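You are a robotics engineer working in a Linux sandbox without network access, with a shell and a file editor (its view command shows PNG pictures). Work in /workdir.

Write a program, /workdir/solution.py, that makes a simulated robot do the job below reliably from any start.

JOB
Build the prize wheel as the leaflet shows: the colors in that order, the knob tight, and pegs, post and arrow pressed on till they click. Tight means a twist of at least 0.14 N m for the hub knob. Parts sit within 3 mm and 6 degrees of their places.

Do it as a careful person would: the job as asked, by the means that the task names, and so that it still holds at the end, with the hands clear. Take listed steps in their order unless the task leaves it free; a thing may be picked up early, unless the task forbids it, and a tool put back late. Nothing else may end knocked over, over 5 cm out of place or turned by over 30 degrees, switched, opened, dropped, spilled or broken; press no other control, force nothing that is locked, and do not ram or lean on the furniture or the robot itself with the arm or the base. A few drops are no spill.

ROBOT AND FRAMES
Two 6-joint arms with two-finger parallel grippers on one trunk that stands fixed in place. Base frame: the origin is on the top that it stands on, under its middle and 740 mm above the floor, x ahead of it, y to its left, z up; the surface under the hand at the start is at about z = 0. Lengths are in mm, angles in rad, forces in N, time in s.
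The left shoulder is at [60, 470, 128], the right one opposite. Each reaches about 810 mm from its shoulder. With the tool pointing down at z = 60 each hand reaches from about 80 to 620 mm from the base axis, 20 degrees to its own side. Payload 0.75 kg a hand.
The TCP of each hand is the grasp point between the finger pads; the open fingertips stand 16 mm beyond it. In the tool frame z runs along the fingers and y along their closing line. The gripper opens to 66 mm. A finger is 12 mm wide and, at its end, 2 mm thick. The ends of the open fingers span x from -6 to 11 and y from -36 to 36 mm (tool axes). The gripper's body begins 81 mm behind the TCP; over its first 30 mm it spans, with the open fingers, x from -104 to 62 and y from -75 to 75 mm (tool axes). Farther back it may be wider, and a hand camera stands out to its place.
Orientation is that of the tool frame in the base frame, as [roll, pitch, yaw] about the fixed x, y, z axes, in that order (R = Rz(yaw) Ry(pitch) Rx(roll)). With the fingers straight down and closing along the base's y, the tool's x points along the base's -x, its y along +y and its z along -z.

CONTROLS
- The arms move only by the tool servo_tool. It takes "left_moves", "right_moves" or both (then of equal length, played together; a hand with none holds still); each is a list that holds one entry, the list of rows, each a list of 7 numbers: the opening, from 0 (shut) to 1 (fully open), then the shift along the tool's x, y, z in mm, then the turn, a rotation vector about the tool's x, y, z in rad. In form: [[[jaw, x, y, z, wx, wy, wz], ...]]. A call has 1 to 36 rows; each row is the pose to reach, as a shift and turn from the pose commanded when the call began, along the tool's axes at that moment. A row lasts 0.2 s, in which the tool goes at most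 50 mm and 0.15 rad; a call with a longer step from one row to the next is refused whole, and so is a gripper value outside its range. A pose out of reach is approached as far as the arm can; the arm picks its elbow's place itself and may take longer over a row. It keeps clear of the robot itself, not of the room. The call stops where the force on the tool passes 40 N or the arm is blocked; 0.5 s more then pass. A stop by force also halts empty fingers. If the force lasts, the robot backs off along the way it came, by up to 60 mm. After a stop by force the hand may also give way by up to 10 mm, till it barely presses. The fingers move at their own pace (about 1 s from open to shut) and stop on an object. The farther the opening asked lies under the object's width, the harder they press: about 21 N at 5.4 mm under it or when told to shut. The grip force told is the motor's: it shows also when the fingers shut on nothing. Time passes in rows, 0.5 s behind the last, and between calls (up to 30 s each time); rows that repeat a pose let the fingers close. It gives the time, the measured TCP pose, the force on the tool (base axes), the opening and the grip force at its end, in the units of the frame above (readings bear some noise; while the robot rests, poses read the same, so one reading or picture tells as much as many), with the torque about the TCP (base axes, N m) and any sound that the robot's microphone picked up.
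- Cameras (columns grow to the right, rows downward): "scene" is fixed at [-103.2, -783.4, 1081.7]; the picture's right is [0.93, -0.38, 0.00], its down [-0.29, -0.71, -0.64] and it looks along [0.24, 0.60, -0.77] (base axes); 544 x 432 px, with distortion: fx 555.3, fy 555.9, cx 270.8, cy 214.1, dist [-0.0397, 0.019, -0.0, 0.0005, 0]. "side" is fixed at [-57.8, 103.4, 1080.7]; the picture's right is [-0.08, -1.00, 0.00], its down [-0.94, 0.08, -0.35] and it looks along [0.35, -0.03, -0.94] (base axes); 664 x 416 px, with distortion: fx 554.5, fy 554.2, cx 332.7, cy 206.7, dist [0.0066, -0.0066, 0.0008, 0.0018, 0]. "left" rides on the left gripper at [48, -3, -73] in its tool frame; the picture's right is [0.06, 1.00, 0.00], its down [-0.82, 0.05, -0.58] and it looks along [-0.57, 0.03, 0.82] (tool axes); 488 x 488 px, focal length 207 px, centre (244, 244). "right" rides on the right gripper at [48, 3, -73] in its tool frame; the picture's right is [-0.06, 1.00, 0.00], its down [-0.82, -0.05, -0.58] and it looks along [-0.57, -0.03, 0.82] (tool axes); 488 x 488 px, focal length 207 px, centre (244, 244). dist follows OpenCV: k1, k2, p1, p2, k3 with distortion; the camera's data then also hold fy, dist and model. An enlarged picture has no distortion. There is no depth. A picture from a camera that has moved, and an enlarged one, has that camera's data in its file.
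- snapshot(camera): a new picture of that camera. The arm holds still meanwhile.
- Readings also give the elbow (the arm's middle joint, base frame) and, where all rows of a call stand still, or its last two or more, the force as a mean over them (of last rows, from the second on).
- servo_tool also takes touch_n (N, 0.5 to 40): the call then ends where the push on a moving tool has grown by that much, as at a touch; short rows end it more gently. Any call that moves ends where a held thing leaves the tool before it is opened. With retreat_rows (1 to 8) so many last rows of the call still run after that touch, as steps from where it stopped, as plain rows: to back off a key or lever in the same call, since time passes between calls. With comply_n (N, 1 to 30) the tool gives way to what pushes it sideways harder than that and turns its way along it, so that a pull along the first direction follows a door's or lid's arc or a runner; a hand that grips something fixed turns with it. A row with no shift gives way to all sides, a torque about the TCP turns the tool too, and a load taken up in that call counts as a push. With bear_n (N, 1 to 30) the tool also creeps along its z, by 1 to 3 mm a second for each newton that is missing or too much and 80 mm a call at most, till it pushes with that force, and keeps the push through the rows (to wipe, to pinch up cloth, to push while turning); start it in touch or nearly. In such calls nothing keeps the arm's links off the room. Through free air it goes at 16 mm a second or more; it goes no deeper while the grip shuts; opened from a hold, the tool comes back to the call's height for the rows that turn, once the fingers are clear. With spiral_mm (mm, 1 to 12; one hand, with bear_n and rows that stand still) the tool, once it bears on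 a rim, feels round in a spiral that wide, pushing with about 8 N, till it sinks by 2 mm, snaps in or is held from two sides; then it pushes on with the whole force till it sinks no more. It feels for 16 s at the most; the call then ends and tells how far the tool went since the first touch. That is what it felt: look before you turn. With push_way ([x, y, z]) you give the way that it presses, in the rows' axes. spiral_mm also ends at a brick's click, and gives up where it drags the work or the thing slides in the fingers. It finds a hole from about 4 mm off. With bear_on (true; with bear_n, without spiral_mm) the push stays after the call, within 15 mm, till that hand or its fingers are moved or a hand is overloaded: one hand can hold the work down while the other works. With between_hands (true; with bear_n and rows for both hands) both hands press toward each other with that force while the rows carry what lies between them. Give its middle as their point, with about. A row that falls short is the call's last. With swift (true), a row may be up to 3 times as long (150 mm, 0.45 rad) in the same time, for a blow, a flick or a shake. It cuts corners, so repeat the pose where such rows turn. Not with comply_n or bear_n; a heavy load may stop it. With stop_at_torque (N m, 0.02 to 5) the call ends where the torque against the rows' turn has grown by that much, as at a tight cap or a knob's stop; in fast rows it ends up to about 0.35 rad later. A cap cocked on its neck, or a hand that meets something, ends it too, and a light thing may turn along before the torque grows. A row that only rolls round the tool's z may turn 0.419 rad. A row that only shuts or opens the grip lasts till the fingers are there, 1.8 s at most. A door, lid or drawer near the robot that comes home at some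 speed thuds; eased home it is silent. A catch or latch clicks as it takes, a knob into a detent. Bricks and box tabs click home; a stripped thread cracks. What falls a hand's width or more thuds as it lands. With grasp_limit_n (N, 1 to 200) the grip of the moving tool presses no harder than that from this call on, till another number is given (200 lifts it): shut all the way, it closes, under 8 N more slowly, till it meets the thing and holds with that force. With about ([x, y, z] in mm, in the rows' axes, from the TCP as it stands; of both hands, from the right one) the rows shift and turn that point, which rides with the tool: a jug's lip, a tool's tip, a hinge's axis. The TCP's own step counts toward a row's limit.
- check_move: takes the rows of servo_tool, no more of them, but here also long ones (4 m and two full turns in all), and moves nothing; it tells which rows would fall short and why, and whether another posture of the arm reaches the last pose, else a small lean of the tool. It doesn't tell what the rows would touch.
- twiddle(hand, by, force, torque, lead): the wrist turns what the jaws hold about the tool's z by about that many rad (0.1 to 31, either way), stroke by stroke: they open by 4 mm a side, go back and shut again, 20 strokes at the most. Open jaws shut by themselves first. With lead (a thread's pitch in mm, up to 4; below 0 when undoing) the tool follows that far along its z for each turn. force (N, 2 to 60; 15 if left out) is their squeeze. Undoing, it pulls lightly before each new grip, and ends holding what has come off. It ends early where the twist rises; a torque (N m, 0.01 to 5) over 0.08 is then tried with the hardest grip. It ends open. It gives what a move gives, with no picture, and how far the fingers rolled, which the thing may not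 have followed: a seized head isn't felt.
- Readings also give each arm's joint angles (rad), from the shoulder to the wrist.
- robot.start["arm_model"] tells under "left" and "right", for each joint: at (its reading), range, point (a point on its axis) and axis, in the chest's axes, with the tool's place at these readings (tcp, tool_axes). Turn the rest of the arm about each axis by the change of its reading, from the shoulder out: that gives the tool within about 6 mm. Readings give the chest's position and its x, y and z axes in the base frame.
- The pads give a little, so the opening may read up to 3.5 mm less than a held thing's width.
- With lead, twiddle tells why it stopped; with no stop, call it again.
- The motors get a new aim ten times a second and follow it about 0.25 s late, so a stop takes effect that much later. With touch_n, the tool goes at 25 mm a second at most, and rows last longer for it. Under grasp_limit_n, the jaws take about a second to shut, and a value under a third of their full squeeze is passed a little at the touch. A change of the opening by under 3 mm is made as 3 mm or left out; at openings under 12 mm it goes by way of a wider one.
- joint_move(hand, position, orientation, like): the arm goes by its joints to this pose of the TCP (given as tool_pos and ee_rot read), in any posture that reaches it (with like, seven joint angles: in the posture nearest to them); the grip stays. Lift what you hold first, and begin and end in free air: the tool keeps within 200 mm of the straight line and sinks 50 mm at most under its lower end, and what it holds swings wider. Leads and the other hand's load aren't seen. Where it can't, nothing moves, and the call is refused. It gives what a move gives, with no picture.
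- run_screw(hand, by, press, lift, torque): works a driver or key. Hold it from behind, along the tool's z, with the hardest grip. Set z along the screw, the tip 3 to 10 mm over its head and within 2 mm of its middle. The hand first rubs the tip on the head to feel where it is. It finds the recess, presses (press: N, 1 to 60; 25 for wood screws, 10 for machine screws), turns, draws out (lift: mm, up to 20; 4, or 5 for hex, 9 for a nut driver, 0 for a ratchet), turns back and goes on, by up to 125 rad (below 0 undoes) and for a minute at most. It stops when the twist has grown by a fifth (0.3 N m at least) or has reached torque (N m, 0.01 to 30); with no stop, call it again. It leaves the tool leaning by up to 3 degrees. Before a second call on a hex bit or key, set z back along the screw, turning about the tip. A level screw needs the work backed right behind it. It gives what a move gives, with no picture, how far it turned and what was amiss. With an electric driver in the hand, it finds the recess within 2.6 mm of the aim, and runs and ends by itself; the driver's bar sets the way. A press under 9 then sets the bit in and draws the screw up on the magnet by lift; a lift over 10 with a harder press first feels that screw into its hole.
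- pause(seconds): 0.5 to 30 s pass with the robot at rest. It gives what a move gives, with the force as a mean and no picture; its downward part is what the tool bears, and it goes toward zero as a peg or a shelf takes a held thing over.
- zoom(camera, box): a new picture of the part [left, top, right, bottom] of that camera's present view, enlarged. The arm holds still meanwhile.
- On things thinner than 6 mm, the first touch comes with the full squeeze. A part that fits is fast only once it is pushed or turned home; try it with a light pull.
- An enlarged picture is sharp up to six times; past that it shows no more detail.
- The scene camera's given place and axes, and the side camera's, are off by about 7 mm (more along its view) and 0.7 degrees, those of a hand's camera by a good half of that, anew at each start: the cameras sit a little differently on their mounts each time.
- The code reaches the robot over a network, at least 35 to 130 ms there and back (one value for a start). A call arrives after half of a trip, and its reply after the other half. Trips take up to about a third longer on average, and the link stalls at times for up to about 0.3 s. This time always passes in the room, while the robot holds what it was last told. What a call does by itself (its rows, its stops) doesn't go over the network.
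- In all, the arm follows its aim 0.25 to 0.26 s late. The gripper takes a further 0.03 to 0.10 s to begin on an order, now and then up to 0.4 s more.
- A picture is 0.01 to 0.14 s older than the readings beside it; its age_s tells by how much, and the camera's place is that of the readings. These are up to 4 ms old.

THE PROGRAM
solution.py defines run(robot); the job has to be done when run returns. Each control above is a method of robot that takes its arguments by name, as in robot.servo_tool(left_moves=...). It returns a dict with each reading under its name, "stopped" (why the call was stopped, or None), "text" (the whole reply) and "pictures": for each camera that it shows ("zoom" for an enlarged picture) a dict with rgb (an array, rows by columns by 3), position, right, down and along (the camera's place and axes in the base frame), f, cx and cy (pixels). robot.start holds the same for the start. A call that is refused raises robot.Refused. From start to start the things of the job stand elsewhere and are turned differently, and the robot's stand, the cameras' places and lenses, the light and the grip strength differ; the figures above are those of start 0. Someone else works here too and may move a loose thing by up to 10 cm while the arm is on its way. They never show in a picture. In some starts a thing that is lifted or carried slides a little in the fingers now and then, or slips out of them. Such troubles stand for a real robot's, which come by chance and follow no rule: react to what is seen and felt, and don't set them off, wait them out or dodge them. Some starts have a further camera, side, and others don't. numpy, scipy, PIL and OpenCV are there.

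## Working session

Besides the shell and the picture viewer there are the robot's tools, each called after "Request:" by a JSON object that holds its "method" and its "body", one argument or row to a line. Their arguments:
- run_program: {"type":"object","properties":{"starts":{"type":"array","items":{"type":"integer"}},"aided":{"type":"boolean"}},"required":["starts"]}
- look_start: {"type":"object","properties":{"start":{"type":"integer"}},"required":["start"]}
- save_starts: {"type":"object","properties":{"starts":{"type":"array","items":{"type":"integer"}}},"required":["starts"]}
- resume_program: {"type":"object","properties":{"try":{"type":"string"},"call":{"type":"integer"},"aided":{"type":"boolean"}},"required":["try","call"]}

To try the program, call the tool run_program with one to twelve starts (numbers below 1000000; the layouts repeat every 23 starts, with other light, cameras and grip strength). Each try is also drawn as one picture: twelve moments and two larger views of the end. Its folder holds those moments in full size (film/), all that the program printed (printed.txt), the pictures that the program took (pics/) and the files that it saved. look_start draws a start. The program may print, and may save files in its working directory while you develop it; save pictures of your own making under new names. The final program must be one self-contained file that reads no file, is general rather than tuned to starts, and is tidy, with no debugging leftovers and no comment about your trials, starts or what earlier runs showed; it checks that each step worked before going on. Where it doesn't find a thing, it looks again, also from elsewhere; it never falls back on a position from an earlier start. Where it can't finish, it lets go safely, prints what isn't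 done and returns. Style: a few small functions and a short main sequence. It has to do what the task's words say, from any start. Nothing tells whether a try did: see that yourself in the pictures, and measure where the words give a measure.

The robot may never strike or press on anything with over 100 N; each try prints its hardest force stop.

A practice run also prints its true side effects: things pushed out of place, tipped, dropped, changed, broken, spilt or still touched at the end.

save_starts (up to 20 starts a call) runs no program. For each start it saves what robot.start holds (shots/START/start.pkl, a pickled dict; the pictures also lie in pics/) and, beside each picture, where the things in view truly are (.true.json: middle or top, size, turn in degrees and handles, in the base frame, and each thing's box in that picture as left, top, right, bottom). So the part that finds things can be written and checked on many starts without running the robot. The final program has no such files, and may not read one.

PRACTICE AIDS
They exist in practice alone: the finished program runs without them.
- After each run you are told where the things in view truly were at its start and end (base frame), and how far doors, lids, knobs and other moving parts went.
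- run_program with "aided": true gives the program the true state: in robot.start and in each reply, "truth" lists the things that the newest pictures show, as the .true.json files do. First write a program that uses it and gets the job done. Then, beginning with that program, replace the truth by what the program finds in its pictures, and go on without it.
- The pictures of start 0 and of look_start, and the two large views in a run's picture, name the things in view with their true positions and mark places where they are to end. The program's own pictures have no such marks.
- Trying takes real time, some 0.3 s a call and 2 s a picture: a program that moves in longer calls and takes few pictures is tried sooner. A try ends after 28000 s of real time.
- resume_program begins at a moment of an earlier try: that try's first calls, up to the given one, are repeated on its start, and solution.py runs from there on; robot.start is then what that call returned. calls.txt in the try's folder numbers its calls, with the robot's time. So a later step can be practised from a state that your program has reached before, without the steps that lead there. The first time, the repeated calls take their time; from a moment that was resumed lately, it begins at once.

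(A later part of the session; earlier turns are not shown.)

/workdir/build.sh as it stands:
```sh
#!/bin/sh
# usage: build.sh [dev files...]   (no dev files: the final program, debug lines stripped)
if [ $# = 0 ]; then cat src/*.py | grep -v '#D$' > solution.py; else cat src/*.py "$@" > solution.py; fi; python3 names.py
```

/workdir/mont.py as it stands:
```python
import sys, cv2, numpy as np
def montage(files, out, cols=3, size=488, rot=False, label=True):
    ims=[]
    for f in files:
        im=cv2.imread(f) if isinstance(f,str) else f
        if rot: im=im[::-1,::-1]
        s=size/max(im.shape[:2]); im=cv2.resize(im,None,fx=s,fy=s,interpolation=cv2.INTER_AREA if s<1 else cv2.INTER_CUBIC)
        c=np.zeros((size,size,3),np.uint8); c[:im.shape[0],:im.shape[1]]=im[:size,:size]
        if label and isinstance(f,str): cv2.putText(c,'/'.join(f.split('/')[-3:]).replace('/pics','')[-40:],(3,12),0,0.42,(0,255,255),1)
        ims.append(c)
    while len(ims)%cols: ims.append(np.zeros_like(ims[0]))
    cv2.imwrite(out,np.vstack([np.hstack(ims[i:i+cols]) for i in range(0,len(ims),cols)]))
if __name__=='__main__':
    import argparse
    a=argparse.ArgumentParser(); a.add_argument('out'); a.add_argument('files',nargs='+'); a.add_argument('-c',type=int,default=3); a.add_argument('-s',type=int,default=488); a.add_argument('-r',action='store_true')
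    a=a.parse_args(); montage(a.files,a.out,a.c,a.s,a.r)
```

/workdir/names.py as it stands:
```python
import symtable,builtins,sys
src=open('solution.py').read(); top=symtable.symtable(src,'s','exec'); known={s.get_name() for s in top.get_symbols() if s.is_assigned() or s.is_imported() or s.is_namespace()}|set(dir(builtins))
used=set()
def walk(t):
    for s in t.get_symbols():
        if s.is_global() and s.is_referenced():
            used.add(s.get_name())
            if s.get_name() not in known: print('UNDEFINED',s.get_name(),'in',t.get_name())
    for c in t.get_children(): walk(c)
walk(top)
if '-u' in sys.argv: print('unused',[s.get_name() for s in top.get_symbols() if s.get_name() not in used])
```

View /workdir/tmp/a.png

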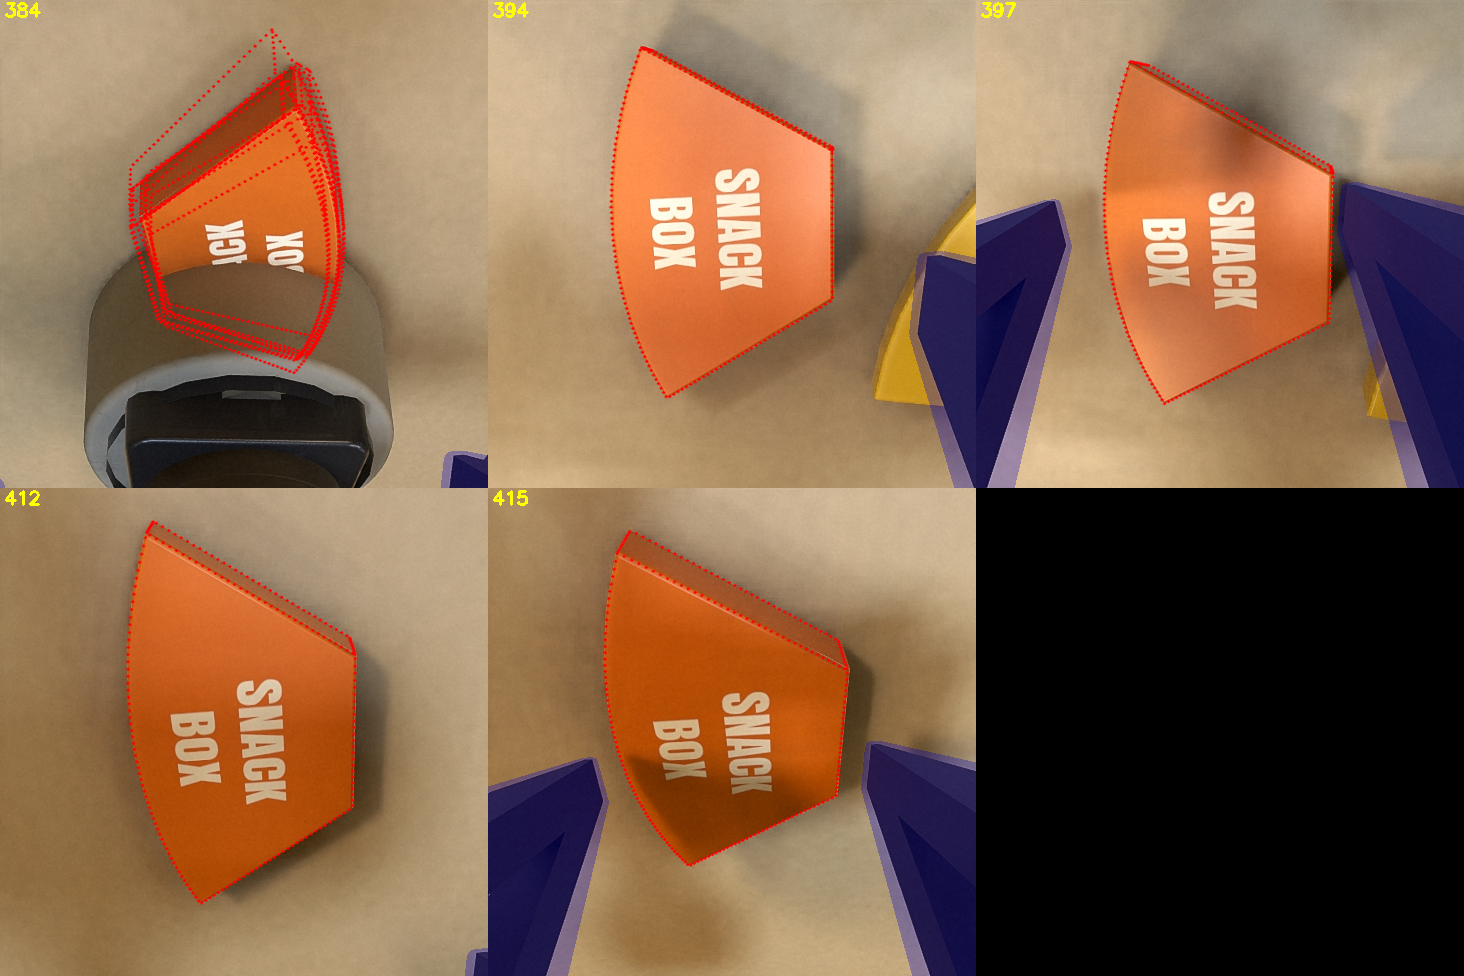

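```bash
cd /workdir && for s in 20 101 108 109 104 110; do echo "=== $s"; grep -n -B7 -A9 "TROUBLE" runs/053_start$s/dbg.txt | grep -v -e refine -e CHECKPOINT | sed 's/  */ /g; s/\[ /[/g; s/\. / /g; s/ \]/]/g; s/\.\]/]/g; s/^[0-9]*[-:]//' | cut -c1-130; done
```

```text
=== 20
 561 locate disc 392 0.94 [0.02 0.18 0.39 -0.01 0 -0]
 563 hover 1 2.59 [-0.38 0.24 -0.04]
 564 dip [0.62 0.19 2.25] [-7.0, 5.9, -0.1]
 565 dip [0.96 0.63 -0.99] [-8.0, 9.0, 0.8]
 565 down [0.96 0.63 -0.99] [-8.0, 9.0, 0.8]
 568 locate disc 352 0.84 [-0.41 0.54 0.99 -0.01 0 0.01]
 568 seat green wedge 104 0.88 [1.21 -0.71 -1.81 -0.11 -0.03 0.01] True
 568 TROUBLE the green wedge is not on its seat
 586 locate disc 2517 0.84 [0.11 -0.36 0.14 -0 -0 -0]
 586 locate base 498 0.94 [-0.03 -0.46 -0.56 -0 -0 -0]
 586 locate disc 2507 0.84 [-0.06 0.46 0.14 -0 -0 0]
 586 seat green wedge 383 0.92 [1.46 -0.35 -0.64 0 -0.02 -0.01] True
 586 plan peg left 35 2.7 
 588 examine peg 107 1.0 [0.02 0.55 -0.65 0 0 -0.03]
 591 examine peg 104 1.0 [-0.09 0.12 0.73 -0 0 0]
 593 hover 1 3.23 [0.2 -0.05 -0.12]
=== 101
 234 plan disc left 147 0.0 
 236 examine disc 602 0.97 [0.16 0.2 0.3 -0 -0 -0]
 239 examine disc 437 0.95 [-0.22 0.22 0.2 -0 -0 -0]
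 241 hover 1 3.95 [-0.22 0.52 0]
 242 sink [0.63 -0.61 -0.32]
 243 grip 28.6 23.3
 244 TEXT servo_tool stopped in row 8 (left hand): the held thing left the tool; the commanded pose is now the measured one
 245 TROUBLE the left arm stopped in row 8 (left hand): the held thing left the tool; the commanded pose is now the measured one
 263 locate base 1290 0.9 [-0.09 -0.01 -0.25 -0 -0 -0]
 266 examine disc 542 0.95 [-1.7 0.04 0.37 -0 -0 0.02]
 266 plan disc left 134 0.9 
 268 examine disc 625 0.96 [0.01 0.4 0.5 -0 -0.01 -0]
 271 examine disc 466 0.95 [-0.26 0.13 0.09 0 -0 0]
 276 hover 4 3.28 [0.65 -0.1 -0.14]
 278 sink [-1.07 0.82 -1.65]
 279 grip 29.6 22.8
-
 659 locate disc 379 0.9 [0.37 -0.19 0.14 0 -0 0]
 661 hover 1 5.82 [0.25 0.2 0.16]
 662 dip [-0.34 -0.14 4.08] [-3.6, -4.6, 4.0]
 663 dip [0.06 0.4 1.06] [-4.7, -5.9, 3.4]
 664 down [-0.09 0.7 -0.3] [-3.1, -7.0, 6.0]
 667 locate disc 424 0.93 [0.06 0 0.19 -0 0 0]
 667 seat red wedge 128 0.96 [-0.19 -1.9 -1.63 -0.1 0.09 -0.01] True
 667 TROUBLE the red wedge is not on its seat
 686 locate disc 2810 0.9 [0.01 0.9 0.59 -0 -0 0]
 686 locate base 528 0.91 [0.28 -0.03 -0.05 0 0 -0]
 686 locate disc 2806 0.9 [-0.34 0 0.59 -0 -0 0]
 686 seat red wedge 317 0.81 [0.99 -0.14 -0.94 -0 0.02 -0.01] True
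 686 plan blue wedge right 10 0.8 
 691 examine blue wedge 205 0.96 [-0.85 -0.42 -0.81 0 0 -0.01]
 694 examine blue wedge 188 0.85 [0.07 -0.03 0.7 -0 -0.01 -0]
 697 hover 2 4.01 [-0.16 0.44 -0]
-
 938 push 3 [0.46 -0.15 7.66] [1.0, 0.0, 7.9]
 939 push 6 [0.35 -0.46 6.96] [-0.6, 0.4, 6.9]
 940 push 9 [-0.29 -1.06 4.51] [1.0, 0.1, 6.9]
 941 push 12 [-0.9 -1.13 1.94] [-1.1, -0.6, 8.3]
 942 push 15 [-1.11 -1.17 1.14] [-2.2, -0.9, 13.4]
 943 push 18 [-1.53 -0.86 0.44] [-0.8, -2.7, 18.4]
 944 push 21 [-1.83 -1.16 -0.79] [0.0, 0.0, 19.8]
 945 TROUBLE the peg does not click
 950 hold peg 63 1.0 [-2.5 0.51 1.45 -0.01 -0.05 0.01] 11.7 
 969 locate disc 2197 0.91 [0.21 -0.28 0.7 -0.01 -0 0.01]
 969 locate base 498 0.91 [0.32 -0.34 -0.06 0 0 -0]
 969 locate disc 2238 0.91 [-0.33 0.33 0.7 -0 -0 0]
 972 examine peg 135 0.96 [-0.3 1.97 -0.25 0 -0 -0.02]
 972 plan peg right 36 5.4 
 975 examine peg 103 1.0 [-0.39 -0.5 0.26 0 -0 -0]
 978 examine peg 104 1.0 [-0.22 -0.55 0.65 -0 0 0]
=== 108
 497 hold purple wedge 183 0.95 [0.18 0.57 -0.02 -0 -0 -0] 50.2 
 498 locate disc 474 0.88 [-0.32 0.25 0.41 -0.01 0 0]
 506 hover 7 3.33 [-0.4 -0.05 0.03]
 507 dip [-1.83 0.91 1.17] [-8.9, 10.7, -1.1]
 508 down [-1.47 0.88 0.81] [-1.6, 1.9, 4.1]
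 511 locate disc 447 0.88 [0.17 0 1.12 0 -0 0]
 511 seat purple wedge 128 0.97 [-0.18 2.3 0.74 0.06 0.05 0] True
 511 TROUBLE the purple wedge is not on its seat
 529 locate disc 3127 0.9 [0.3 -0.38 0.17 -0.01 -0 -0]
 529 locate base 454 0.91 [-0.28 -0.09 -0.54 -0 0 -0]
 529 locate disc 3121 0.89 [0.17 0.1 0.18 -0.01 -0 0]
 529 seat purple wedge 401 0.97 [-0.28 2.71 1.69 0.07 0.05 0.01] True
 532 examine purple wedge 163 0.94 [-0.24 0.16 1.47 0 -0 0]
 532 plan green wedge right 99 4.3 ('RELAY', array([135.05, 0]))
 535 examine green wedge 181 0.86 [-0.07 -0.17 0.18 -0 -0 -0]
 538 examine green wedge 209 0.96 [-0.34 -0.29 0.11 0 0 -0]
=== 109
 613 plan blue wedge right 10 0.8 
 616 examine blue wedge 185 0.87 [-0.46 -0.18 -0.52 0 -0 -0.01]
 619 examine blue wedge 223 1.0 [-1.09 -0.68 0.85 -0 0 0.01]
 622 hover 2 3.5 [-0.56 -0.41 -0]
 624 sink [0.49 1.08 -0.19]
 625 grip 50.2 25.5
 626 TEXT servo_tool stopped in row 8 (right hand): the held thing left the tool; the commanded pose is now the measured one
 627 TROUBLE the right arm stopped in row 8 (right hand): the held thing left the tool; the commanded pose is now the measured one
 646 locate disc 2883 0.86 [0.38 0.14 0.4 0 0 -0]
 646 locate base 490 0.93 [0 0.48 -0.21 -0 -0 0]
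 646 locate disc 2878 0.86 [-0 -0.49 0.41 0 0 -0]
 648 examine blue wedge 188 0.93 [0.33 6.22 -0.71 0 0 0.07]
 648 plan blue wedge right 9 1.3 
 650 examine blue wedge 206 1.0 [-0.49 -0.66 0.49 -0 -0 0]
 653 examine blue wedge 212 0.96 [-0.26 -0.2 -0.36 -0 0 -0]
 655 hover 1 3.45 [0.52 0.43 0.07]
-
 788 hold peg 33 1.0 [-0.08 -0.19 -0.18 -0 -0.01 -0] 12.0 
 789 locate disc 400 0.91 [-0.15 -0.2 0.43 -0.01 0 0]
 793 hover 3 3.25 [0.3 0.18 0.17]
 795 push 3 [-0.3 -0.08 5.01] [-4.4, -0.7, 4.9]
 796 push 6 [-0.78 -0.45 3.79] [-1.0, 0.6, 5.7]
 797 push 9 [-0.56 -0.32 0.86] [-0.6, 0.6, 8.0]
 798 push 12 [-0.34 0.28 -3.56] [-2.7, 1.8, 8.6]
 799 TROUBLE the peg does not click
 806 hold peg 32 1.0 [0.43 0.1 1.24 -0.01 0.07 -0.02] 12.0 
 824 locate disc 2383 0.85 [1.01 -0.27 0.52 0 -0 -0.03]
 824 locate base 504 0.94 [0.4 0.94 -0.06 -0 -0 -0.01]
 824 locate disc 2383 0.85 [-0.42 -0.71 0.52 0 -0 0.01]
 826 examine peg 135 1.0 [1.4 4.13 -0.27 0 -0 0]
 826 plan peg right 42 5.2 
 828 examine peg 100 1.0 [-0.82 -0.76 -0.56 -0 -0 0.02]
 831 examine peg 105 1.0 [-0.48 -0.45 0.65 0 -0 0]
-
 944 hover 4 2.72 [0.29 0.19 0.26]
 946 push 3 [-0.64 -0.35 6.57] [-0.9, 6.6, 5.3]
 947 push 6 [-0.56 -0.06 4.67] [0.3, 1.5, 7.4]
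 948 push 9 [-0.57 -0.31 2.86] [0.6, -2.9, 11.5]
 949 TEXT servo_tool heard: snap
 949 push 12 [-2.03 -0.29 -1.8] [1.8, -0.6, 8.1]
 952 TROUBLE no hand can mount the peg
 972 locate disc 1944 0.87 [0.31 -0.88 0.56 0 -0 0.01]
 972 locate base 480 0.92 [-0.13 0.43 -0.56 -0 0 -0]
 972 locate disc 1846 0.83 [-0.14 -0.11 0.55 -0 -0 0]
 974 locate disc 195 0.91 [-0.27 -0.12 0.79 0 -0 -0]
 976 slide right [-26.77 -25.84 0] [('wheel base', [352.0, -28.0, 37.0], -172.0, 0), ('hub knob', [389.0, -23.0, 72.0], 21.0, 0)]
 977 swing [-9.45 -0.94 -1.53] [7.8, 6.2, -4.3] [('wheel base', [336.0, -48.0, 37.0], -175.0, 0), ('hub knob', [373.0, -44.0, 72.0
 978 swing [-5.14 2.79 -2.06] [11.6, 7.5, -3.5] [('wheel base', [332.0, -51.0, 37.0], -175.0, 0), ('hub knob', [369.0, -48.0, 72.0
 979 swing [-2.77 3.32 -2.39] [8.7, 0.0, -5.2] [('wheel base', [330.0, -52.0, 37.0], -175.0, 0), ('hub knob', [367.0, -49.0, 72.0]
=== 104
 471 locate disc 414 0.87 [-0.56 0.15 1.13 -0 -0.01 -0]
 477 hover 5 7.0 [-0.04 0 0]
 478 dip [-1.19 -0.52 1.77] [-16.2, -17.7, -2.7]
 479 down [-0.22 -1.1 0.37] [-4.4, -6.1, 2.6]
 482 locate disc 367 0.77 [0.33 0.08 0.15 -0.01 -0.01 -0]
 482 seat purple wedge 107 0.9 [0.5 -0.74 -1.09 -0.06 0 0.02] True
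 482 TROUBLE no hand can mount the green wedge
 501 locate disc 2522 0.73 [-0.29 0.19 0.8 -0 0 0]
 501 locate base 384 0.84 [0.17 0.19 -0.42 0 0 0]
 501 locate disc 2522 0.73 [-0.11 -0.18 0.8 -0 0 -0]
 504 locate disc 330 0.98 [0.51 0.53 0.54 -0.01 -0 0]
 506 slide left [-18.9 32.72 0] [('wheel base', [340.0, -53.0, 37.0], -90.0, 0), ('hub knob', [340.0, -15.0, 72.0], -42.0, 0)]
 507 swing [-2.7 8.47 -3.78] [1.8, -6.0, -4.9] [('wheel base', [328.0, -31.0, 37.0], -89.0, 0), ('hub knob', [327.0, 6.0, 72.0], -
 508 swing [0.52 2.01 -4.32] [14.7, -28.4, 2.5] [('wheel base', [325.0, -25.0, 37.0], -88.0, 0), ('hub knob', [324.0, 13.0, 72.0],
 508 swing [0.52 2.01 -4.32] [14.7, -28.4, 2.5] [('wheel base', [325.0, -25.0, 37.0], -88.0, 0), ('hub knob', [324.0, 13.0, 72.0],
=== 110
 893 examine arrow 252 0.87 [-0.05 -0.03 0.24 0 -0 -0]
 897 hover 3 4.26 [0.63 -0.13 0.04]
 898 sink [0.38 -0.8 -1.07]
 899 grip 15.3 33.1
 901 hold arrow 292 0.97 [4.09 -0.18 2.79 0.01 0.46 -0] 15.3 SLID
 903 hold arrow 300 0.97 [0.23 -0.12 -0.02 0.01 0 -0] 15.3 
 904 locate base 11 1.0 [0.47 0.01 0.22 -0 -0 0]
 904 TROUBLE the base is not where it was
 912 hold arrow 294 0.96 [0.2 -0.32 0.32 0.01 0 -0.01] 15.3 
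 929 locate disc 1773 0.88 [0.79 -0.95 0.6 -0 0 0.01]
 929 locate base 345 0.94 [0.1 0.07 -0.29 0 -0 -0.01]
 929 locate disc 1767 0.87 [-0.35 -0.05 0.6 -0 0 0.01]
 931 examine arrow 241 0.88 [-1.69 1.15 -0.62 0 0 0.04]
 931 plan arrow right 0 0.3 
 933 examine arrow 211 0.77 [-0.36 -0.84 0.2 -0 -0 -0]
 936 examine arrow 248 0.84 [0.15 0.04 0.29 -0 0 -0.01]
```

```bash
cd /workdir && ./build.sh && python3 names.py -u; grep -n -E "dbg|#D|truth|checkpoint|Tap|open\(|pickle" solution.py; python3 -m py_compile solution.py && wc -l solution.py && awk 'length>140' solution.py | wc -l; rm -rf bak/src_053; cp -r src bak/src_055; cp solution.py bak/solution_055.py
```

```text
unused ['run', '_']
2114 solution.py
1
```

Request:
{"method": "run_program", "body": {
  "starts": [115,116,117,118,119,120,121,122,123,124,125,126]
}}

```text
start 115: the program ran to its end; ended at 2135 s after 1220 calls; force stops 0; side effects: none; picture: runs/055_start115/film.png
truly, at the start (base frame, mm): wheel base middle [324.0, 51.0, 37.0], turned -95.0 degrees; thrust bearing middle [53.0, 115.0, 6.0], turned -16.0 degrees; prize wheel disc middle [381.0, 354.0, 15.0], turned -94.0 degrees; red wedge middle [137.0, -272.0, 7.0], turned 130.0 degrees; blue wedge middle [369.0, -173.0, 7.0], turned 117.0 degrees; yellow wedge middle [282.0, -290.0, 7.0], turned 101.0 degrees; purple wedge middle [434.0, -289.0, 7.0], turned -62.0 degrees; orange wedge middle [476.0, -113.0, 7.0], turned -95.0 degrees; green wedge middle [130.0, -76.0, 7.0], turned 77.0 degrees; wheel peg middle [195.0, 186.0, 7.0], turned 112.0 degrees; wheel peg middle [123.0, 103.0, 7.0], turned 83.0 degrees; wheel peg middle [486.0, -13.0, 7.0], turned 56.0 degrees; wheel peg middle [366.0, 213.0,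 7.0], turned 80.0 degrees; wheel peg middle [520.0, 87.0, 7.0], turned -51.0 degrees; wheel peg middle [491.0, 35.0, 7.0], turned 142.0 degrees; hub knob middle [117.0, 287.0, 11.0], turned -166.0 degrees
truly, at the end (base frame, mm): wheel base middle [324.0, 51.0, 37.0], turned -95.0 degrees; thrust bearing middle [327.0, 88.0, 24.0], turned -29.0 degrees; prize wheel disc middle [327.0, 88.0, 45.0], turned -155.0 degrees; red wedge middle [268.0, 93.0, 44.0], turned -95.0 degrees; blue wedge middle [294.0, 40.0, 44.0], turned -35.0 degrees; yellow wedge middle [353.0, 34.0, 44.0], turned 25.0 degrees; purple wedge middle [386.0, 83.0, 44.0], turned 85.0 degrees; orange wedge middle [362.0, 137.0, 44.0], turned 145.0 degrees; green wedge middle [302.0, 142.0, 44.0], turned -155.0 degrees; wheel peg middle [242.0, 48.0, 53.0], turned -140.0 degrees; wheel peg middle [335.0, 182.0, 53.0], turned 66.0 degrees; wheel peg middle [319.0, -6.0, 53.0], turned -49.0 degrees; wheel peg middle [413.0, 128.0, 53.0], turned 26.0 degrees; wheel peg middle [250.0, 142.0, 53.0], turned 159.0 degrees; wheel peg middle [405.0, 34.0, 53.0], turned -50.0 degrees; hub knob middle [328.0, 88.0, 72.0], turned -110.0 degrees
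trouble with the bearing: the left arm stopped in row 11 (left hand): the held thing left the tool; the commanded pose is now the measured one
trouble with the bearing: the left arm stopped in row 9 (left hand): the held thing left the tool; the commanded pose is now the measured one

start 116: the program ran to its end; ended at 1992 s after 1145 calls; force stops 0; side effects: none; picture: runs/055_start116/film.png
truly, at the start (base frame, mm): wheel base middle [345.0, 32.0, 37.0], turned -91.0 degrees; thrust bearing middle [57.0, 272.0, 6.0], turned -15.0 degrees; prize wheel disc middle [378.0, 338.0, 15.0], turned 83.0 degrees; red wedge middle [105.0, -328.0, 7.0], turned -76.0 degrees; blue wedge middle [436.0, -163.0, 7.0], turned -22.0 degrees; yellow wedge middle [347.0, -343.0, 7.0], turned 12.0 degrees; purple wedge middle [564.0, -231.0, 7.0], turned -43.0 degrees; orange wedge middle [312.0, -171.0, 7.0], turned 165.0 degrees; green wedge middle [87.0, -124.0, 7.0], turned 174.0 degrees; wheel peg middle [500.0, 29.0, 7.0], turned -65.0 degrees; wheel peg middle [196.0, 110.0, 7.0], turned -6.0 degrees; wheel peg middle [231.0, 241.0, 7.0], turned 60.0 degrees; wheel peg middle [152.0, 235.0, 7.0], turned 144.0 degrees; wheel peg middle [280.0, 199.0, 7.0], turned -10.0 degrees; wheel peg middle [165.0, -128.0, 7.0], turned -9.0 degrees; hub knob middle [229.0, 371.0, 11.0], turned -89.0 degrees
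truly, at the end (base frame, mm): wheel base middle [345.0, 32.0, 37.0], turned -91.0 degrees; thrust bearing middle [345.0, 70.0, 24.0], turned 20.0 degrees; prize wheel disc middle [345.0, 70.0, 45.0], turned 27.0 degrees; red wedge middle [286.0, 73.0, 44.0], turned -94.0 degrees; blue wedge middle [313.0, 21.0, 44.0], turned -33.0 degrees; yellow wedge middle [371.0, 16.0, 44.0], turned 27.0 degrees; purple wedge middle [405.0, 66.0, 44.0], turned 86.0 degrees; orange wedge middle [378.0, 119.0, 44.0], turned 147.0 degrees; green wedge middle [319.0, 123.0, 44.0], turned -153.0 degrees; wheel peg middle [261.0, 28.0, 53.0], turned -166.0 degrees; wheel peg middle [351.0, 164.0, 53.0], turned 71.0 degrees; wheel peg middle [424.0, 18.0, 53.0], turned -47.0 degrees; wheel peg middle [429.0, 112.0, 53.0], turned 59.0 degrees; wheel peg middle [267.0, 121.0, 54.0], turned -180.0 degrees; wheel peg middle [340.0, -24.0, 53.0], turned -66.0 degrees; hub knob middle [345.0, 70.0, 72.0], turned -76.0 degrees
trouble with the blue wedge: the blue wedge is not on its seat

start 117: the program ran to its end; ended at 1654 s after 959 calls; force stops 0; side effects: none; picture: runs/055_start117/film.png
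truly, at the start (base frame, mm): wheel base middle [336.0, 87.0, 37.0], turned -85.0 degrees; thrust bearing middle [203.0, 122.0, 6.0], turned 19.0 degrees; prize wheel disc middle [365.0, 391.0, 15.0], turned -92.0 degrees; red wedge middle [329.0, -147.0, 7.0], turned 7.0 degrees; blue wedge middle [494.0, -205.0, 7.0], turned -89.0 degrees; yellow wedge middle [119.0, -138.0, 7.0], turned 68.0 degrees; purple wedge middle [44.0, -294.0, 7.0], turned 102.0 degrees; orange wedge middle [283.0, -252.0, 7.0], turned -131.0 degrees; green wedge middle [512.0, -361.0, 7.0], turned 67.0 degrees; wheel peg middle [203.0, 419.0, 7.0], turned 32.0 degrees; wheel peg middle [145.0, 147.0, 7.0], turned 92.0 degrees; wheel peg middle [485.0, -20.0, 7.0], turned 93.0 degrees; wheel peg middle [183.0, 73.0, 7.0], turned 15.0 degrees; wheel peg middle [483.0, 35.0, 7.0], turned -110.0 degrees; wheel peg middle [249.0, -142.0, 7.0], turned 133.0 degrees; hub knob middle [197.0, 257.0, 11.0], turned -77.0 degrees
truly, at the end (base frame, mm): wheel base middle [336.0, 87.0, 37.0], turned -85.0 degrees; thrust bearing middle [332.0, 125.0, 24.0], turned 29.0 degrees; prize wheel disc middle [332.0, 125.0, 45.0], turned -144.0 degrees; red wedge middle [273.0, 119.0, 44.0], turned -84.0 degrees; blue wedge middle [308.0, 71.0, 44.0], turned -24.0 degrees; yellow wedge middle [367.0, 77.0, 44.0], turned 36.0 degrees; purple wedge middle [391.0, 130.0, 44.0], turned 96.0 degrees; orange wedge middle [356.0, 179.0, 44.0], turned 156.0 degrees; green wedge middle [297.0, 173.0, 44.0], turned -144.0 degrees; wheel peg middle [256.0, 70.0, 53.0], turned -142.0 degrees; wheel peg middle [247.0, 163.0, 53.0], turned 165.0 degrees; wheel peg middle [323.0, 218.0, 53.0], turned 68.0 degrees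; wheel peg middle [409.0, 180.0, 53.0], turned 19.0 degrees; wheel peg middle [418.0, 86.0, 53.0], turned -85.0 degrees; wheel peg middle [342.0, 31.0, 53.0], turned -53.0 degrees; hub knob middle [333.0, 125.0, 72.0], turned -82.0 degrees

start 118: the program ran to its end; ended at 2022 s after 1014 calls; force stops 0; side effects: none; picture: runs/055_start118/film.png
truly, at the start (base frame, mm): wheel base middle [362.0, -25.0, 37.0], turned -90.0 degrees; thrust bearing middle [328.0, 406.0, 6.0], turned 52.0 degrees; prize wheel disc middle [394.0, 250.0, 15.0], turned -87.0 degrees; red wedge middle [321.0, -483.0, 7.0], turned -174.0 degrees; blue wedge middle [433.0, -243.0, 7.0], turned -7.0 degrees; yellow wedge middle [324.0, -225.0, 7.0], turned -171.0 degrees; purple wedge middle [58.0, -177.0, 7.0], turned -63.0 degrees; orange wedge middle [382.0, -363.0, 7.0], turned 169.0 degrees; green wedge middle [144.0, -358.0, 7.0], turned 169.0 degrees; wheel peg middle [223.0, -1.0, 7.0], turned -166.0 degrees; wheel peg middle [294.0, -315.0, 7.0], turned 127.0 degrees; wheel peg middle [152.0, 18.0, 7.0], turned -58.0 degrees; wheel peg middle [96.0, -38.0, 7.0], turned 102.0 degrees; wheel peg middle [170.0, -226.0, 7.0], turned -96.0 degrees; wheel peg middle [123.0, -90.0, 7.0], turned -60.0 degrees; hub knob middle [225.0, 60.0, 11.0], turned -148.0 degrees
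truly, at the end (base frame, mm): wheel base middle [362.0, -25.0, 37.0], turned -90.0 degrees; thrust bearing middle [362.0, 12.0, 24.0], turned -133.0 degrees; prize wheel disc middle [362.0, 13.0, 45.0], turned -147.0 degrees; red wedge middle [303.0, 9.0, 44.0], turned -87.0 degrees; blue wedge middle [335.0, -41.0, 44.0], turned -27.0 degrees; yellow wedge middle [394.0, -38.0, 44.0], turned 33.0 degrees; purple wedge middle [421.0, 15.0, 44.0], turned 93.0 degrees; orange wedge middle [389.0, 65.0, 44.0], turned 153.0 degrees; green wedge middle [330.0, 62.0, 44.0], turned -147.0 degrees; wheel peg middle [441.0, 64.0, 53.0], turned 79.0 degrees; wheel peg middle [278.0, 55.0, 53.0], turned -170.0 degrees; wheel peg middle [445.0, -30.0, 53.0], turned -88.0 degrees; wheel peg middle [283.0, -39.0, 53.0], turned 165.0 degrees; wheel peg middle [357.0, 106.0, 53.0], turned 52.0 degrees; wheel peg middle [366.0, -81.0, 53.0], turned -54.0 degrees; hub knob middle [362.0, 12.0, 72.0], turned -179.0 degrees

start 119: the program ran to its end; ended at 1927 s after 1165 calls; force stops 0; side effects: none; picture: runs/055_start119/film.png
truly, at the start (base frame, mm): wheel base middle [340.0, 47.0, 37.0], turned -90.0 degrees; thrust bearing middle [114.0, 198.0, 6.0], turned -34.0 degrees; prize wheel disc middle [481.0, 421.0, 15.0], turned -63.0 degrees; red wedge middle [126.0, -304.0, 7.0], turned 180.0 degrees; blue wedge middle [415.0, -174.0, 7.0], turned -135.0 degrees; yellow wedge middle [83.0, -79.0, 7.0], turned 93.0 degrees; purple wedge middle [252.0, -341.0, 7.0], turned -177.0 degrees; orange wedge middle [291.0, -191.0, 7.0], turned -87.0 degrees; green wedge middle [542.0, -285.0, 7.0], turned -135.0 degrees; wheel peg middle [308.0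, 404.0, 7.0], turned -43.0 degrees; wheel peg middle [269.0, 283.0, 7.0], turned -106.0 degrees; wheel peg middle [181.0, -10.0, 7.0], turned -32.0 degrees; wheel peg middle [341.0, -118.0, 7.0], turned -75.0 degrees; wheel peg middle [235.0, 223.0, 7.0], turned 86.0 degrees; wheel peg middle [227.0, 1.0, 7.0], turned -83.0 degrees; hub knob middle [94.0, 276.0, 11.0], turned -82.0 degrees
truly, at the end (base frame, mm): wheel base middle [338.0, 48.0, 37.0], turned -90.0 degrees; thrust bearing middle [338.0, 86.0, 24.0], turned -15.0 degrees; prize wheel disc middle [338.0, 86.0, 45.0], turned -97.0 degrees; red wedge middle [279.0, 93.0, 44.0], turned -97.0 degrees; blue wedge middle [302.0, 38.0, 44.0], turned -37.0 degrees; yellow wedge middle [361.0, 31.0, 44.0], turned 23.0 degrees; purple wedge middle [396.0, 79.0, 44.0], turned 83.0 degrees; orange wedge middle [373.0, 134.0, 44.0], turned 143.0 degrees; green wedge middle [315.0, 140.0, 44.0], turned -157.0 degrees; wheel peg middle [251.0, 49.0, 53.0], turned -141.0 degrees; wheel peg middle [349.0, 179.0, 53.0], turned 51.0 degrees; wheel peg middle [424.0, 122.0, 53.0], turned 98.0 degrees; wheel peg middle [413.0, 29.0, 53.0], turned -67.0 degrees; wheel peg middle [326.0, -8.0, 53.0], turned -81.0 degrees; wheel peg middle [263.0, 142.0, 53.0], turned 174.0 degrees; hub knob middle [338.0, 86.0, 72.0], turned -54.0 degrees
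trouble with the peg: the peg does not click

start 120: the program ran to its end; ended at 1809 s after 1020 calls; force stops 0; side effects: none; picture: runs/055_start120/film.png
truly, at the start (base frame, mm): wheel base middle [318.0, -68.0, 37.0], turned -88.0 degrees; thrust bearing middle [173.0, -69.0, 6.0], turned 4.0 degrees; prize wheel disc middle [384.0, 229.0, 15.0], turned -102.0 degrees; red wedge middle [252.0, -436.0, 7.0], turned 72.0 degrees; blue wedge middle [86.0, -266.0, 7.0], turned -101.0 degrees; yellow wedge middle [167.0, -203.0, 7.0], turned -93.0 degrees; purple wedge middle [352.0, -380.0, 7.0], turned -71.0 degrees; orange wedge middle [260.0, -264.0, 7.0], turned -120.0 degrees; green wedge middle [349.0, -256.0, 7.0], turned -89.0 degrees; wheel peg middle [174.0, -116.0, 7.0], turned 76.0 degrees; wheel peg middle [159.0, -24.0, 7.0], turned -104.0 degrees; wheel peg middle [201.0, 166.0, 7.0], turned 72.0 degrees; wheel peg middle [488.0, -125.0, 7.0], turned -147.0 degrees; wheel peg middle [154.0, 49.0, 7.0], turned 179.0 degrees; wheel peg middle [486.0, -332.0, 7.0], turned 93.0 degrees; hub knob middle [83.0, 338.0, 11.0], turned 153.0 degrees
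truly, at the end (base frame, mm): wheel base middle [317.0, -68.0, 37.0], turned -88.0 degrees; thrust bearing middle [316.0, -31.0, 24.0], turned -20.0 degrees; prize wheel disc middle [316.0, -31.0, 45.0], turned 149.0 degrees; red wedge middle [257.0, -29.0, 44.0], turned -91.0 degrees; blue wedge middle [285.0, -81.0, 44.0], turned -31.0 degrees; yellow wedge middle [345.0, -83.0, 44.0], turned 28.0 degrees; purple wedge middle [376.0, -32.0, 44.0], turned 89.0 degrees; orange wedge middle [347.0, 21.0, 44.0], turned 149.0 degrees; green wedge middle [287.0, 21.0, 44.0], turned -151.0 degrees; wheel peg middle [396.0, -79.0, 53.0], turned -77.0 degrees; wheel peg middle [399.0, 14.0, 53.0], turned 28.0 degrees; wheel peg middle [319.0, 63.0, 53.0], turned 72.0 degrees; wheel peg middle [234.0, -75.0, 53.0], turned -152.0 degrees; wheel peg middle [236.0, 18.0, 53.0], turned -45.0 degrees; wheel peg middle [314.0, -124.0, 53.0], turned -38.0 degrees; hub knob middle [316.0, -30.0, 72.0], turned -152.0 degrees
trouble with the peg: the left arm stopped in row 15 (left hand): the held thing left the tool; the commanded pose is now the measured one

start 121: the program ran to its end; ended at 1819 s after 986 calls; force stops 0; side effects: none; picture: runs/055_start121/film.png
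truly, at the start (base frame, mm): wheel base middle [339.0, 66.0, 37.0], turned -95.0 degrees; thrust bearing middle [76.0, 315.0, 6.0], turned -163.0 degrees; prize wheel disc middle [459.0, 439.0, 15.0], turned -89.0 degrees; red wedge middle [177.0, -309.0, 7.0], turned 90.0 degrees; blue wedge middle [477.0, -39.0, 7.0], turned 95.0 degrees; yellow wedge middle [501.0, -270.0, 7.0], turned -55.0 degrees; purple wedge middle [176.0, -86.0, 7.0], turned 9.0 degrees; orange wedge middle [301.0, -228.0, 7.0], turned -173.0 degrees; green wedge middle [326.0, -379.0, 7.0], turned -91.0 degrees; wheel peg middle [197.0, 25.0, 7.0], turned -60.0 degrees; wheel peg middle [172.0, -13.0, 7.0], turned -2.0 degrees; wheel peg middle [407.0, -111.0, 7.0], turned -105.0 degrees; wheel peg middle [157.0, 113.0, 7.0], turned -146.0 degrees; wheel peg middle [327.0, 247.0, 7.0], turned -48.0 degrees; wheel peg middle [482.0, 123.0, 7.0], turned 89.0 degrees; hub knob middle [175.0, 176.0, 11.0], turned 126.0 degrees
truly, at the end (base frame, mm): wheel base middle [339.0, 66.0, 37.0], turned -95.0 degrees; thrust bearing middle [341.0, 103.0, 24.0], turned -128.0 degrees; prize wheel disc middle [341.0, 104.0, 45.0], turned -158.0 degrees; red wedge middle [283.0, 112.0, 44.0], turned -98.0 degrees; blue wedge middle [304.0, 57.0, 44.0], turned -39.0 degrees; yellow wedge middle [363.0, 48.0, 44.0], turned 22.0 degrees; purple wedge middle [400.0, 95.0, 44.0], turned 82.0 degrees; orange wedge middle [379.0, 150.0, 44.0], turned 142.0 degrees; green wedge middle [320.0, 159.0, 44.0], turned -158.0 degrees; wheel peg middle [328.0, 11.0, 53.0], turned -61.0 degrees; wheel peg middle [268.0, 162.0, 53.0], turned 152.0 degrees; wheel peg middle [415.0, 45.0, 53.0], turned -51.0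 degrees; wheel peg middle [355.0, 197.0, 53.0], turned 36.0 degrees; wheel peg middle [254.0, 69.0, 53.0], turned -139.0 degrees; wheel peg middle [429.0, 139.0, 53.0], turned 58.0 degrees; hub knob middle [342.0, 104.0, 72.0], turned 146.0 degrees

start 122: the program ran to its end; ended at 1842 s after 980 calls; force stops 0; side effects: none; picture: runs/055_start122/film.png
truly, at the start (base frame, mm): wheel base middle [340.0, -53.0, 37.0], turned -90.0 degrees; thrust bearing middle [96.0, 205.0, 6.0], turned -39.0 degrees; prize wheel disc middle [365.0, 256.0, 15.0], turned -92.0 degrees; red wedge middle [320.0, -404.0, 7.0], turned 29.0 degrees; blue wedge middle [478.0, -255.0, 7.0], turned -13.0 degrees; yellow wedge middle [273.0, -501.0, 7.0], turned 172.0 degrees; purple wedge middle [341.0, -262.0, 7.0], turned 23.0 degrees; orange wedge middle [487.0, -150.0, 7.0], turned -117.0 degrees; green wedge middle [200.0, -246.0, 7.0], turned 152.0 degrees; wheel peg middle [401.0, 107.0, 7.0], turned -105.0 degrees; wheel peg middle [147.0, 117.0, 7.0], turned 19.0 degrees; wheel peg middle [201.0, -114.0, 7.0], turned -41.0 degrees; wheel peg middle [460.0, -35.0, 7.0], turned -168.0 degrees; wheel peg middle [507.0, -70.0, 7.0], turned -39.0 degrees; wheel peg middle [116.0, -352.0, 7.0], turned 101.0 degrees; hub knob middle [475.0, 49.0, 11.0], turned -86.0 degrees
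truly, at the end (base frame, mm): wheel base middle [340.0, -53.0, 37.0], turned -90.0 degrees; thrust bearing middle [340.0, -16.0, 24.0], turned -120.0 degrees; prize wheel disc middle [340.0, -16.0, 45.0], turned -149.0 degrees; red wedge middle [280.0, -17.0, 44.0], turned -89.0 degrees; blue wedge middle [311.0, -67.0, 44.0], turned -29.0 degrees; yellow wedge middle [371.0, -66.0, 44.0], turned 30.0 degrees; purple wedge middle [400.0, -14.0, 44.0], turned 91.0 degrees; orange wedge middle [369.0, 36.0, 44.0], turned 151.0 degrees; green wedge middle [310.0, 36.0, 44.0], turned -149.0 degrees; wheel peg middle [420.0, 33.0, 53.0], turned 44.0 degrees; wheel peg middle [258.0, 30.0, 53.0], turned -162.0 degrees; wheel peg middle [422.0, -61.0, 53.0], turned -60.0 degrees; wheel peg middle [338.0, 78.0, 53.0], turned 75.0 degrees; wheel peg middle [259.0, -64.0, 53.0], turned 163.0 degrees; wheel peg middle [342.0, -110.0, 53.0], turned -57.0 degrees; hub knob middle [340.0, -15.0, 72.0], turned -87.0 degrees

start 123: the program ran to its end; ended at 1809 s after 1025 calls; force stops 0; side effects: none; picture: runs/055_start123/film.png
truly, at the start (base frame, mm): wheel base middle [387.0, -14.0, 37.0], turned 88.0 degrees; thrust bearing middle [95.0, 52.0, 6.0], turned 6.0 degrees; prize wheel disc middle [368.0, 235.0, 15.0], turned -89.0 degrees; red wedge middle [236.0, -316.0, 7.0], turned -102.0 degrees; blue wedge middle [378.0, -220.0, 7.0], turned -178.0 degrees; yellow wedge middle [124.0, -62.0, 7.0], turned 160.0 degrees; purple wedge middle [444.0, -409.0, 7.0], turned 131.0 degrees; orange wedge middle [100.0, -243.0, 7.0], turned 157.0 degrees; green wedge middle [321.0, -376.0, 7.0], turned -89.0 degrees; wheel peg middle [233.0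, 125.0, 7.0], turned 44.0 degrees; wheel peg middle [289.0, -212.0, 7.0], turned 108.0 degrees; wheel peg middle [402.0, -297.0, 7.0], turned 157.0 degrees; wheel peg middle [246.0, -187.0, 7.0], turned -90.0 degrees; wheel peg middle [219.0, -62.0, 7.0], turned 97.0 degrees; wheel peg middle [471.0, -280.0, 7.0], turned 13.0 degrees; hub knob middle [181.0, 60.0, 11.0], turned 101.0 degrees
truly, at the end (base frame, mm): wheel base middle [387.0, -14.0, 37.0], turned 88.0 degrees; thrust bearing middle [385.0, -51.0, 24.0], turned 36.0 degrees; prize wheel disc middle [385.0, -51.0, 45.0], turned 149.0 degrees; red wedge middle [444.0, -52.0, 44.0], turned 89.0 degrees; blue wedge middle [416.0, 0.0, 44.0], turned 149.0 degrees; yellow wedge middle [356.0, 1.0, 44.0], turned -151.0 degrees; purple wedge middle [326.0, -50.0, 44.0], turned -91.0 degrees; orange wedge middle [355.0, -102.0, 44.0], turned -31.0 degrees; green wedge middle [414.0, -103.0, 44.0], turned 29.0 degrees; wheel peg middle [303.0, -97.0, 53.0], turned -178.0 degrees; wheel peg middle [467.0, -6.0, 53.0], turned 90.0 degrees; wheel peg middle [466.0, -99.0, 53.0], turned -44.0 degrees; wheel peg middle [305.0, -3.0, 53.0], turned 139.0 degrees; wheel peg middle [387.0, 43.0, 53.0], turned 54.0 degrees; wheel peg middle [384.0, -145.0, 53.0], turned -45.0 degrees; hub knob middle [385.0, -51.0, 72.0], turned 87.0 degrees

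start 124: the program ran to its end; ended at 1858 s after 1203 calls; force stops 0; side effects: none; picture: runs/055_start124/film.png
truly, at the start (base frame, mm): wheel base middle [341.0, 24.0, 37.0], turned -67.0 degrees; thrust bearing middle [141.0, 247.0, 6.0], turned 38.0 degrees; prize wheel disc middle [325.0, 314.0, 15.0], turned -95.0 degrees; red wedge middle [74.0, -327.0, 7.0], turned 45.0 degrees; blue wedge middle [5.0, -173.0, 7.0], turned -22.0 degrees; yellow wedge middle [218.0, -199.0, 7.0], turned -86.0 degrees; purple wedge middle [172.0, -31.0, 7.0], turned -92.0 degrees; orange wedge middle [236.0, -400.0, 7.0], turned -154.0 degrees; green wedge middle [378.0, -253.0, 7.0], turned 14.0 degrees; wheel peg middle [288.0, -213.0, 7.0], turned 65.0 degrees; wheel peg middle [352.0, -176.0, 7.0], turned -80.0 degrees; wheel peg middle [12.0, 226.0, 7.0], turned -164.0 degrees; wheel peg middle [99.0, 19.0, 7.0], turned -52.0 degrees; wheel peg middle [282.0, -326.0, 7.0], turned 168.0 degrees; wheel peg middle [172.0, 126.0, 7.0], turned 0.0 degrees; hub knob middle [129.0, 78.0, 11.0], turned -118.0 degrees
truly, at the end (base frame, mm): wheel base middle [340.0, 24.0, 37.0], turned -67.0 degrees; thrust bearing middle [325.0, 59.0, 24.0], turned 58.0 degrees; prize wheel disc middle [325.0, 59.0, 45.0], turned -134.0 degrees; red wedge middle [269.0, 43.0, 44.0], turned -74.0 degrees; blue wedge middle [312.0, 1.0, 44.0], turned -14.0 degrees; yellow wedge middle [368.0, 18.0, 44.0], turned 46.0 degrees; purple wedge middle [382.0, 76.0, 44.0], turned 106.0 degrees; orange wedge middle [340.0, 117.0, 44.0], turned 166.0 degrees; green wedge middle [283.0, 101.0, 44.0], turned -134.0 degrees; wheel peg middle [352.0, -31.0, 53.0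], turned -73.0 degrees; wheel peg middle [417.0, 36.0, 53.0], turned -74.0 degrees; wheel peg middle [260.0, -9.0, 53.0], turned -161.0 degrees; wheel peg middle [391.0, 127.0, 53.0], turned 37.0 degrees; wheel peg middle [234.0, 81.0, 53.0], turned 172.0 degrees; wheel peg middle [299.0, 149.0, 53.0], turned 93.0 degrees; hub knob middle [326.0, 59.0, 72.0], turned -87.0 degrees

start 125: the program ran to its end; ended at 1855 s after 1078 calls; force stops 0; side effects: none; picture: runs/055_start125/film.png
truly, at the start (base frame, mm): wheel base middle [340.0, -53.0, 37.0], turned -90.0 degrees; thrust bearing middle [251.0, 411.0, 6.0], turned 55.0 degrees; prize wheel disc middle [448.0, 329.0, 15.0], turned 13.0 degrees; red wedge middle [336.0, -230.0, 7.0], turned 16.0 degrees; blue wedge middle [476.0, -53.0, 7.0], turned -84.0 degrees; yellow wedge middle [37.0, -340.0, 7.0], turned 167.0 degrees; purple wedge middle [461.0, -275.0, 7.0], turned 14.0 degrees; orange wedge middle [589.0, -322.0, 7.0], turned -140.0 degrees; green wedge middle [59.0, -131.0, 7.0], turned 91.0 degrees; wheel peg middle [137.0, -87.0, 7.0], turned -112.0 degrees; wheel peg middle [118.0, 119.0, 7.0], turned -20.0 degrees; wheel peg middle [171.0, -34.0, 7.0], turned 80.0 degrees; wheel peg middle [293.0, 193.0, 7.0], turned -41.0 degrees; wheel peg middle [222.0, -27.0, 7.0], turned 132.0 degrees; wheel peg middle [180.0, 89.0, 7.0], turned -19.0 degrees; hub knob middle [267.0, 125.0, 11.0], turned 29.0 degrees
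truly, at the end (base frame, mm): wheel base middle [340.0, -53.0, 37.0], turned -90.0 degrees; thrust bearing middle [340.0, -15.0, 24.0], turned -97.0 degrees; prize wheel disc middle [340.0, -15.0, 45.0], turned 26.0 degrees; red wedge middle [280.0, -11.0, 44.0], turned -94.0 degrees; blue wedge middle [307.0, -65.0, 44.0], turned -34.0 degrees; yellow wedge middle [366.0, -69.0, 44.0], turned 26.0 degrees; purple wedge middle [399.0, -19.0, 44.0], turned 86.0 degrees; orange wedge middle [373.0, 34.0, 44.0], turned 147.0 degrees; green wedge middle [314.0, 38.0, 44.0], turned -154.0 degrees; wheel peg middle [418.0, -68.0, 53.0], turned -73.0 degrees; wheel peg middle [262.0, 37.0, 53.0], turned 146.0 degrees; wheel peg middle [346.0, 79.0, 53.0], turned 57.0 degrees; wheel peg middle [255.0, -57.0, 53.0], turned 162.0 degrees; wheel peg middle [333.0, -109.0, 53.0], turned -59.0 degrees; wheel peg middle [424.0, 26.0, 53.0], turned 58.0 degrees; hub knob middle [340.0, -15.0, 72.0], turned -29.0 degrees

start 126: the program ran to its end; ended at 1750 s after 967 calls; force stops 0; side effects: none; picture: runs/055_start126/film.png
truly, at the start (base frame, mm): wheel base middle [379.0, 57.0, 37.0], turned 57.0 degrees; thrust bearing middle [9.0, 177.0, 6.0], turned -4.0 degrees; prize wheel disc middle [401.0, 380.0, 15.0], turned 1.0 degrees; red wedge middle [76.0, -106.0, 7.0], turned -179.0 degrees; blue wedge middle [509.0, -238.0, 7.0], turned -167.0 degrees; yellow wedge middle [155.0, 14.0, 7.0], turned -106.0 degrees; purple wedge middle [223.0, -205.0, 7.0], turned 102.0 degrees; orange wedge middle [382.0, -177.0, 7.0], turned -19.0 degrees; green wedge middle [536.0, -359.0, 7.0], turned 165.0 degrees; wheel peg middle [108.0, 135.0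, 7.0], turned -115.0 degrees; wheel peg middle [169.0, 140.0, 7.0], turned 92.0 degrees; wheel peg middle [108.0, 90.0, 7.0], turned -107.0 degrees; wheel peg middle [249.0, 270.0, 7.0], turned 59.0 degrees; wheel peg middle [267.0, -289.0, 7.0], turned -93.0 degrees; wheel peg middle [154.0, -349.0, 7.0], turned -44.0 degrees; hub knob middle [85.0, 212.0, 11.0], turned -176.0 degrees
truly, at the end (base frame, mm): wheel base middle [378.0, 57.0, 37.0], turned 57.0 degrees; thrust bearing middle [357.0, 26.0, 24.0], turned 0.0 degrees; prize wheel disc middle [357.0, 26.0, 45.0], turned -65.0 degrees; red wedge middle [407.0, -8.0, 44.0], turned 55.0 degrees; blue wedge middle [411.0, 51.0, 44.0], turned 115.0 degrees; yellow wedge middle [362.0, 85.0, 44.0], turned 175.0 degrees; purple wedge middle [308.0, 60.0, 44.0], turned -125.0 degrees; orange wedge middle [303.0, 1.0, 44.0], turned -66.0 degrees; green wedge middle [352.0, -33.0, 44.0], turned -6.0 degrees; wheel peg middle [412.0, 103.0, 53.0], turned 39.0 degrees; wheel peg middle [397.0, -59.0, 53.0], turned -47.0 degrees; wheel peg middle [303.0, -51.0, 53.0], turned -112.0 degrees; wheel peg middle [318.0, 112.0, 53.0], turned 82.0 degrees; wheel peg middle [451.0, 18.0, 53.0], turned -95.0 degrees; wheel peg middle [264.0, 35.0, 53.0], turned -170.0 degrees; hub knob middle [358.0, 26.0, 72.0], turned -139.0 degrees
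```

```bash
cd /workdir && cat lab/ends2.py; ls runs/055_start115 runs/055_start115/film; cd lab && python3 ends2.py 055 -3
```

```text
import sys,glob,cv2,os
sys.path.insert(0,'/workdir')
from mont import montage
ims=[]
k=int(sys.argv[2]) if len(sys.argv)>2 else -1
for d in sorted(glob.glob('/workdir/runs/%s_*'%sys.argv[1])):
    f=sorted(glob.glob(d+'/pics/*zoom.png'),key=lambda f:int(os.path.basename(f).split('_')[0]))[k]; im=cv2.resize(cv2.imread(f),(480,480))
    cv2.putText(im,d.split('_')[-1],(4,18),0,0.7,(255,0,0),2); ims.append(im)
montage(ims,'/workdir/tmp/a.png',4,480)
runs/055_start115:
calls.txt
film
film.png
pics
printed.txt
solution.py

runs/055_start115/film:
00_0s.png
01_38s.png
02_130s.png
03_233s.png
04_334s.png
05_522s.png
06_717s.png
07_1088s.png
08_1274s.png
09_1505s.png
10_1858s.png
11_2135s.png
```

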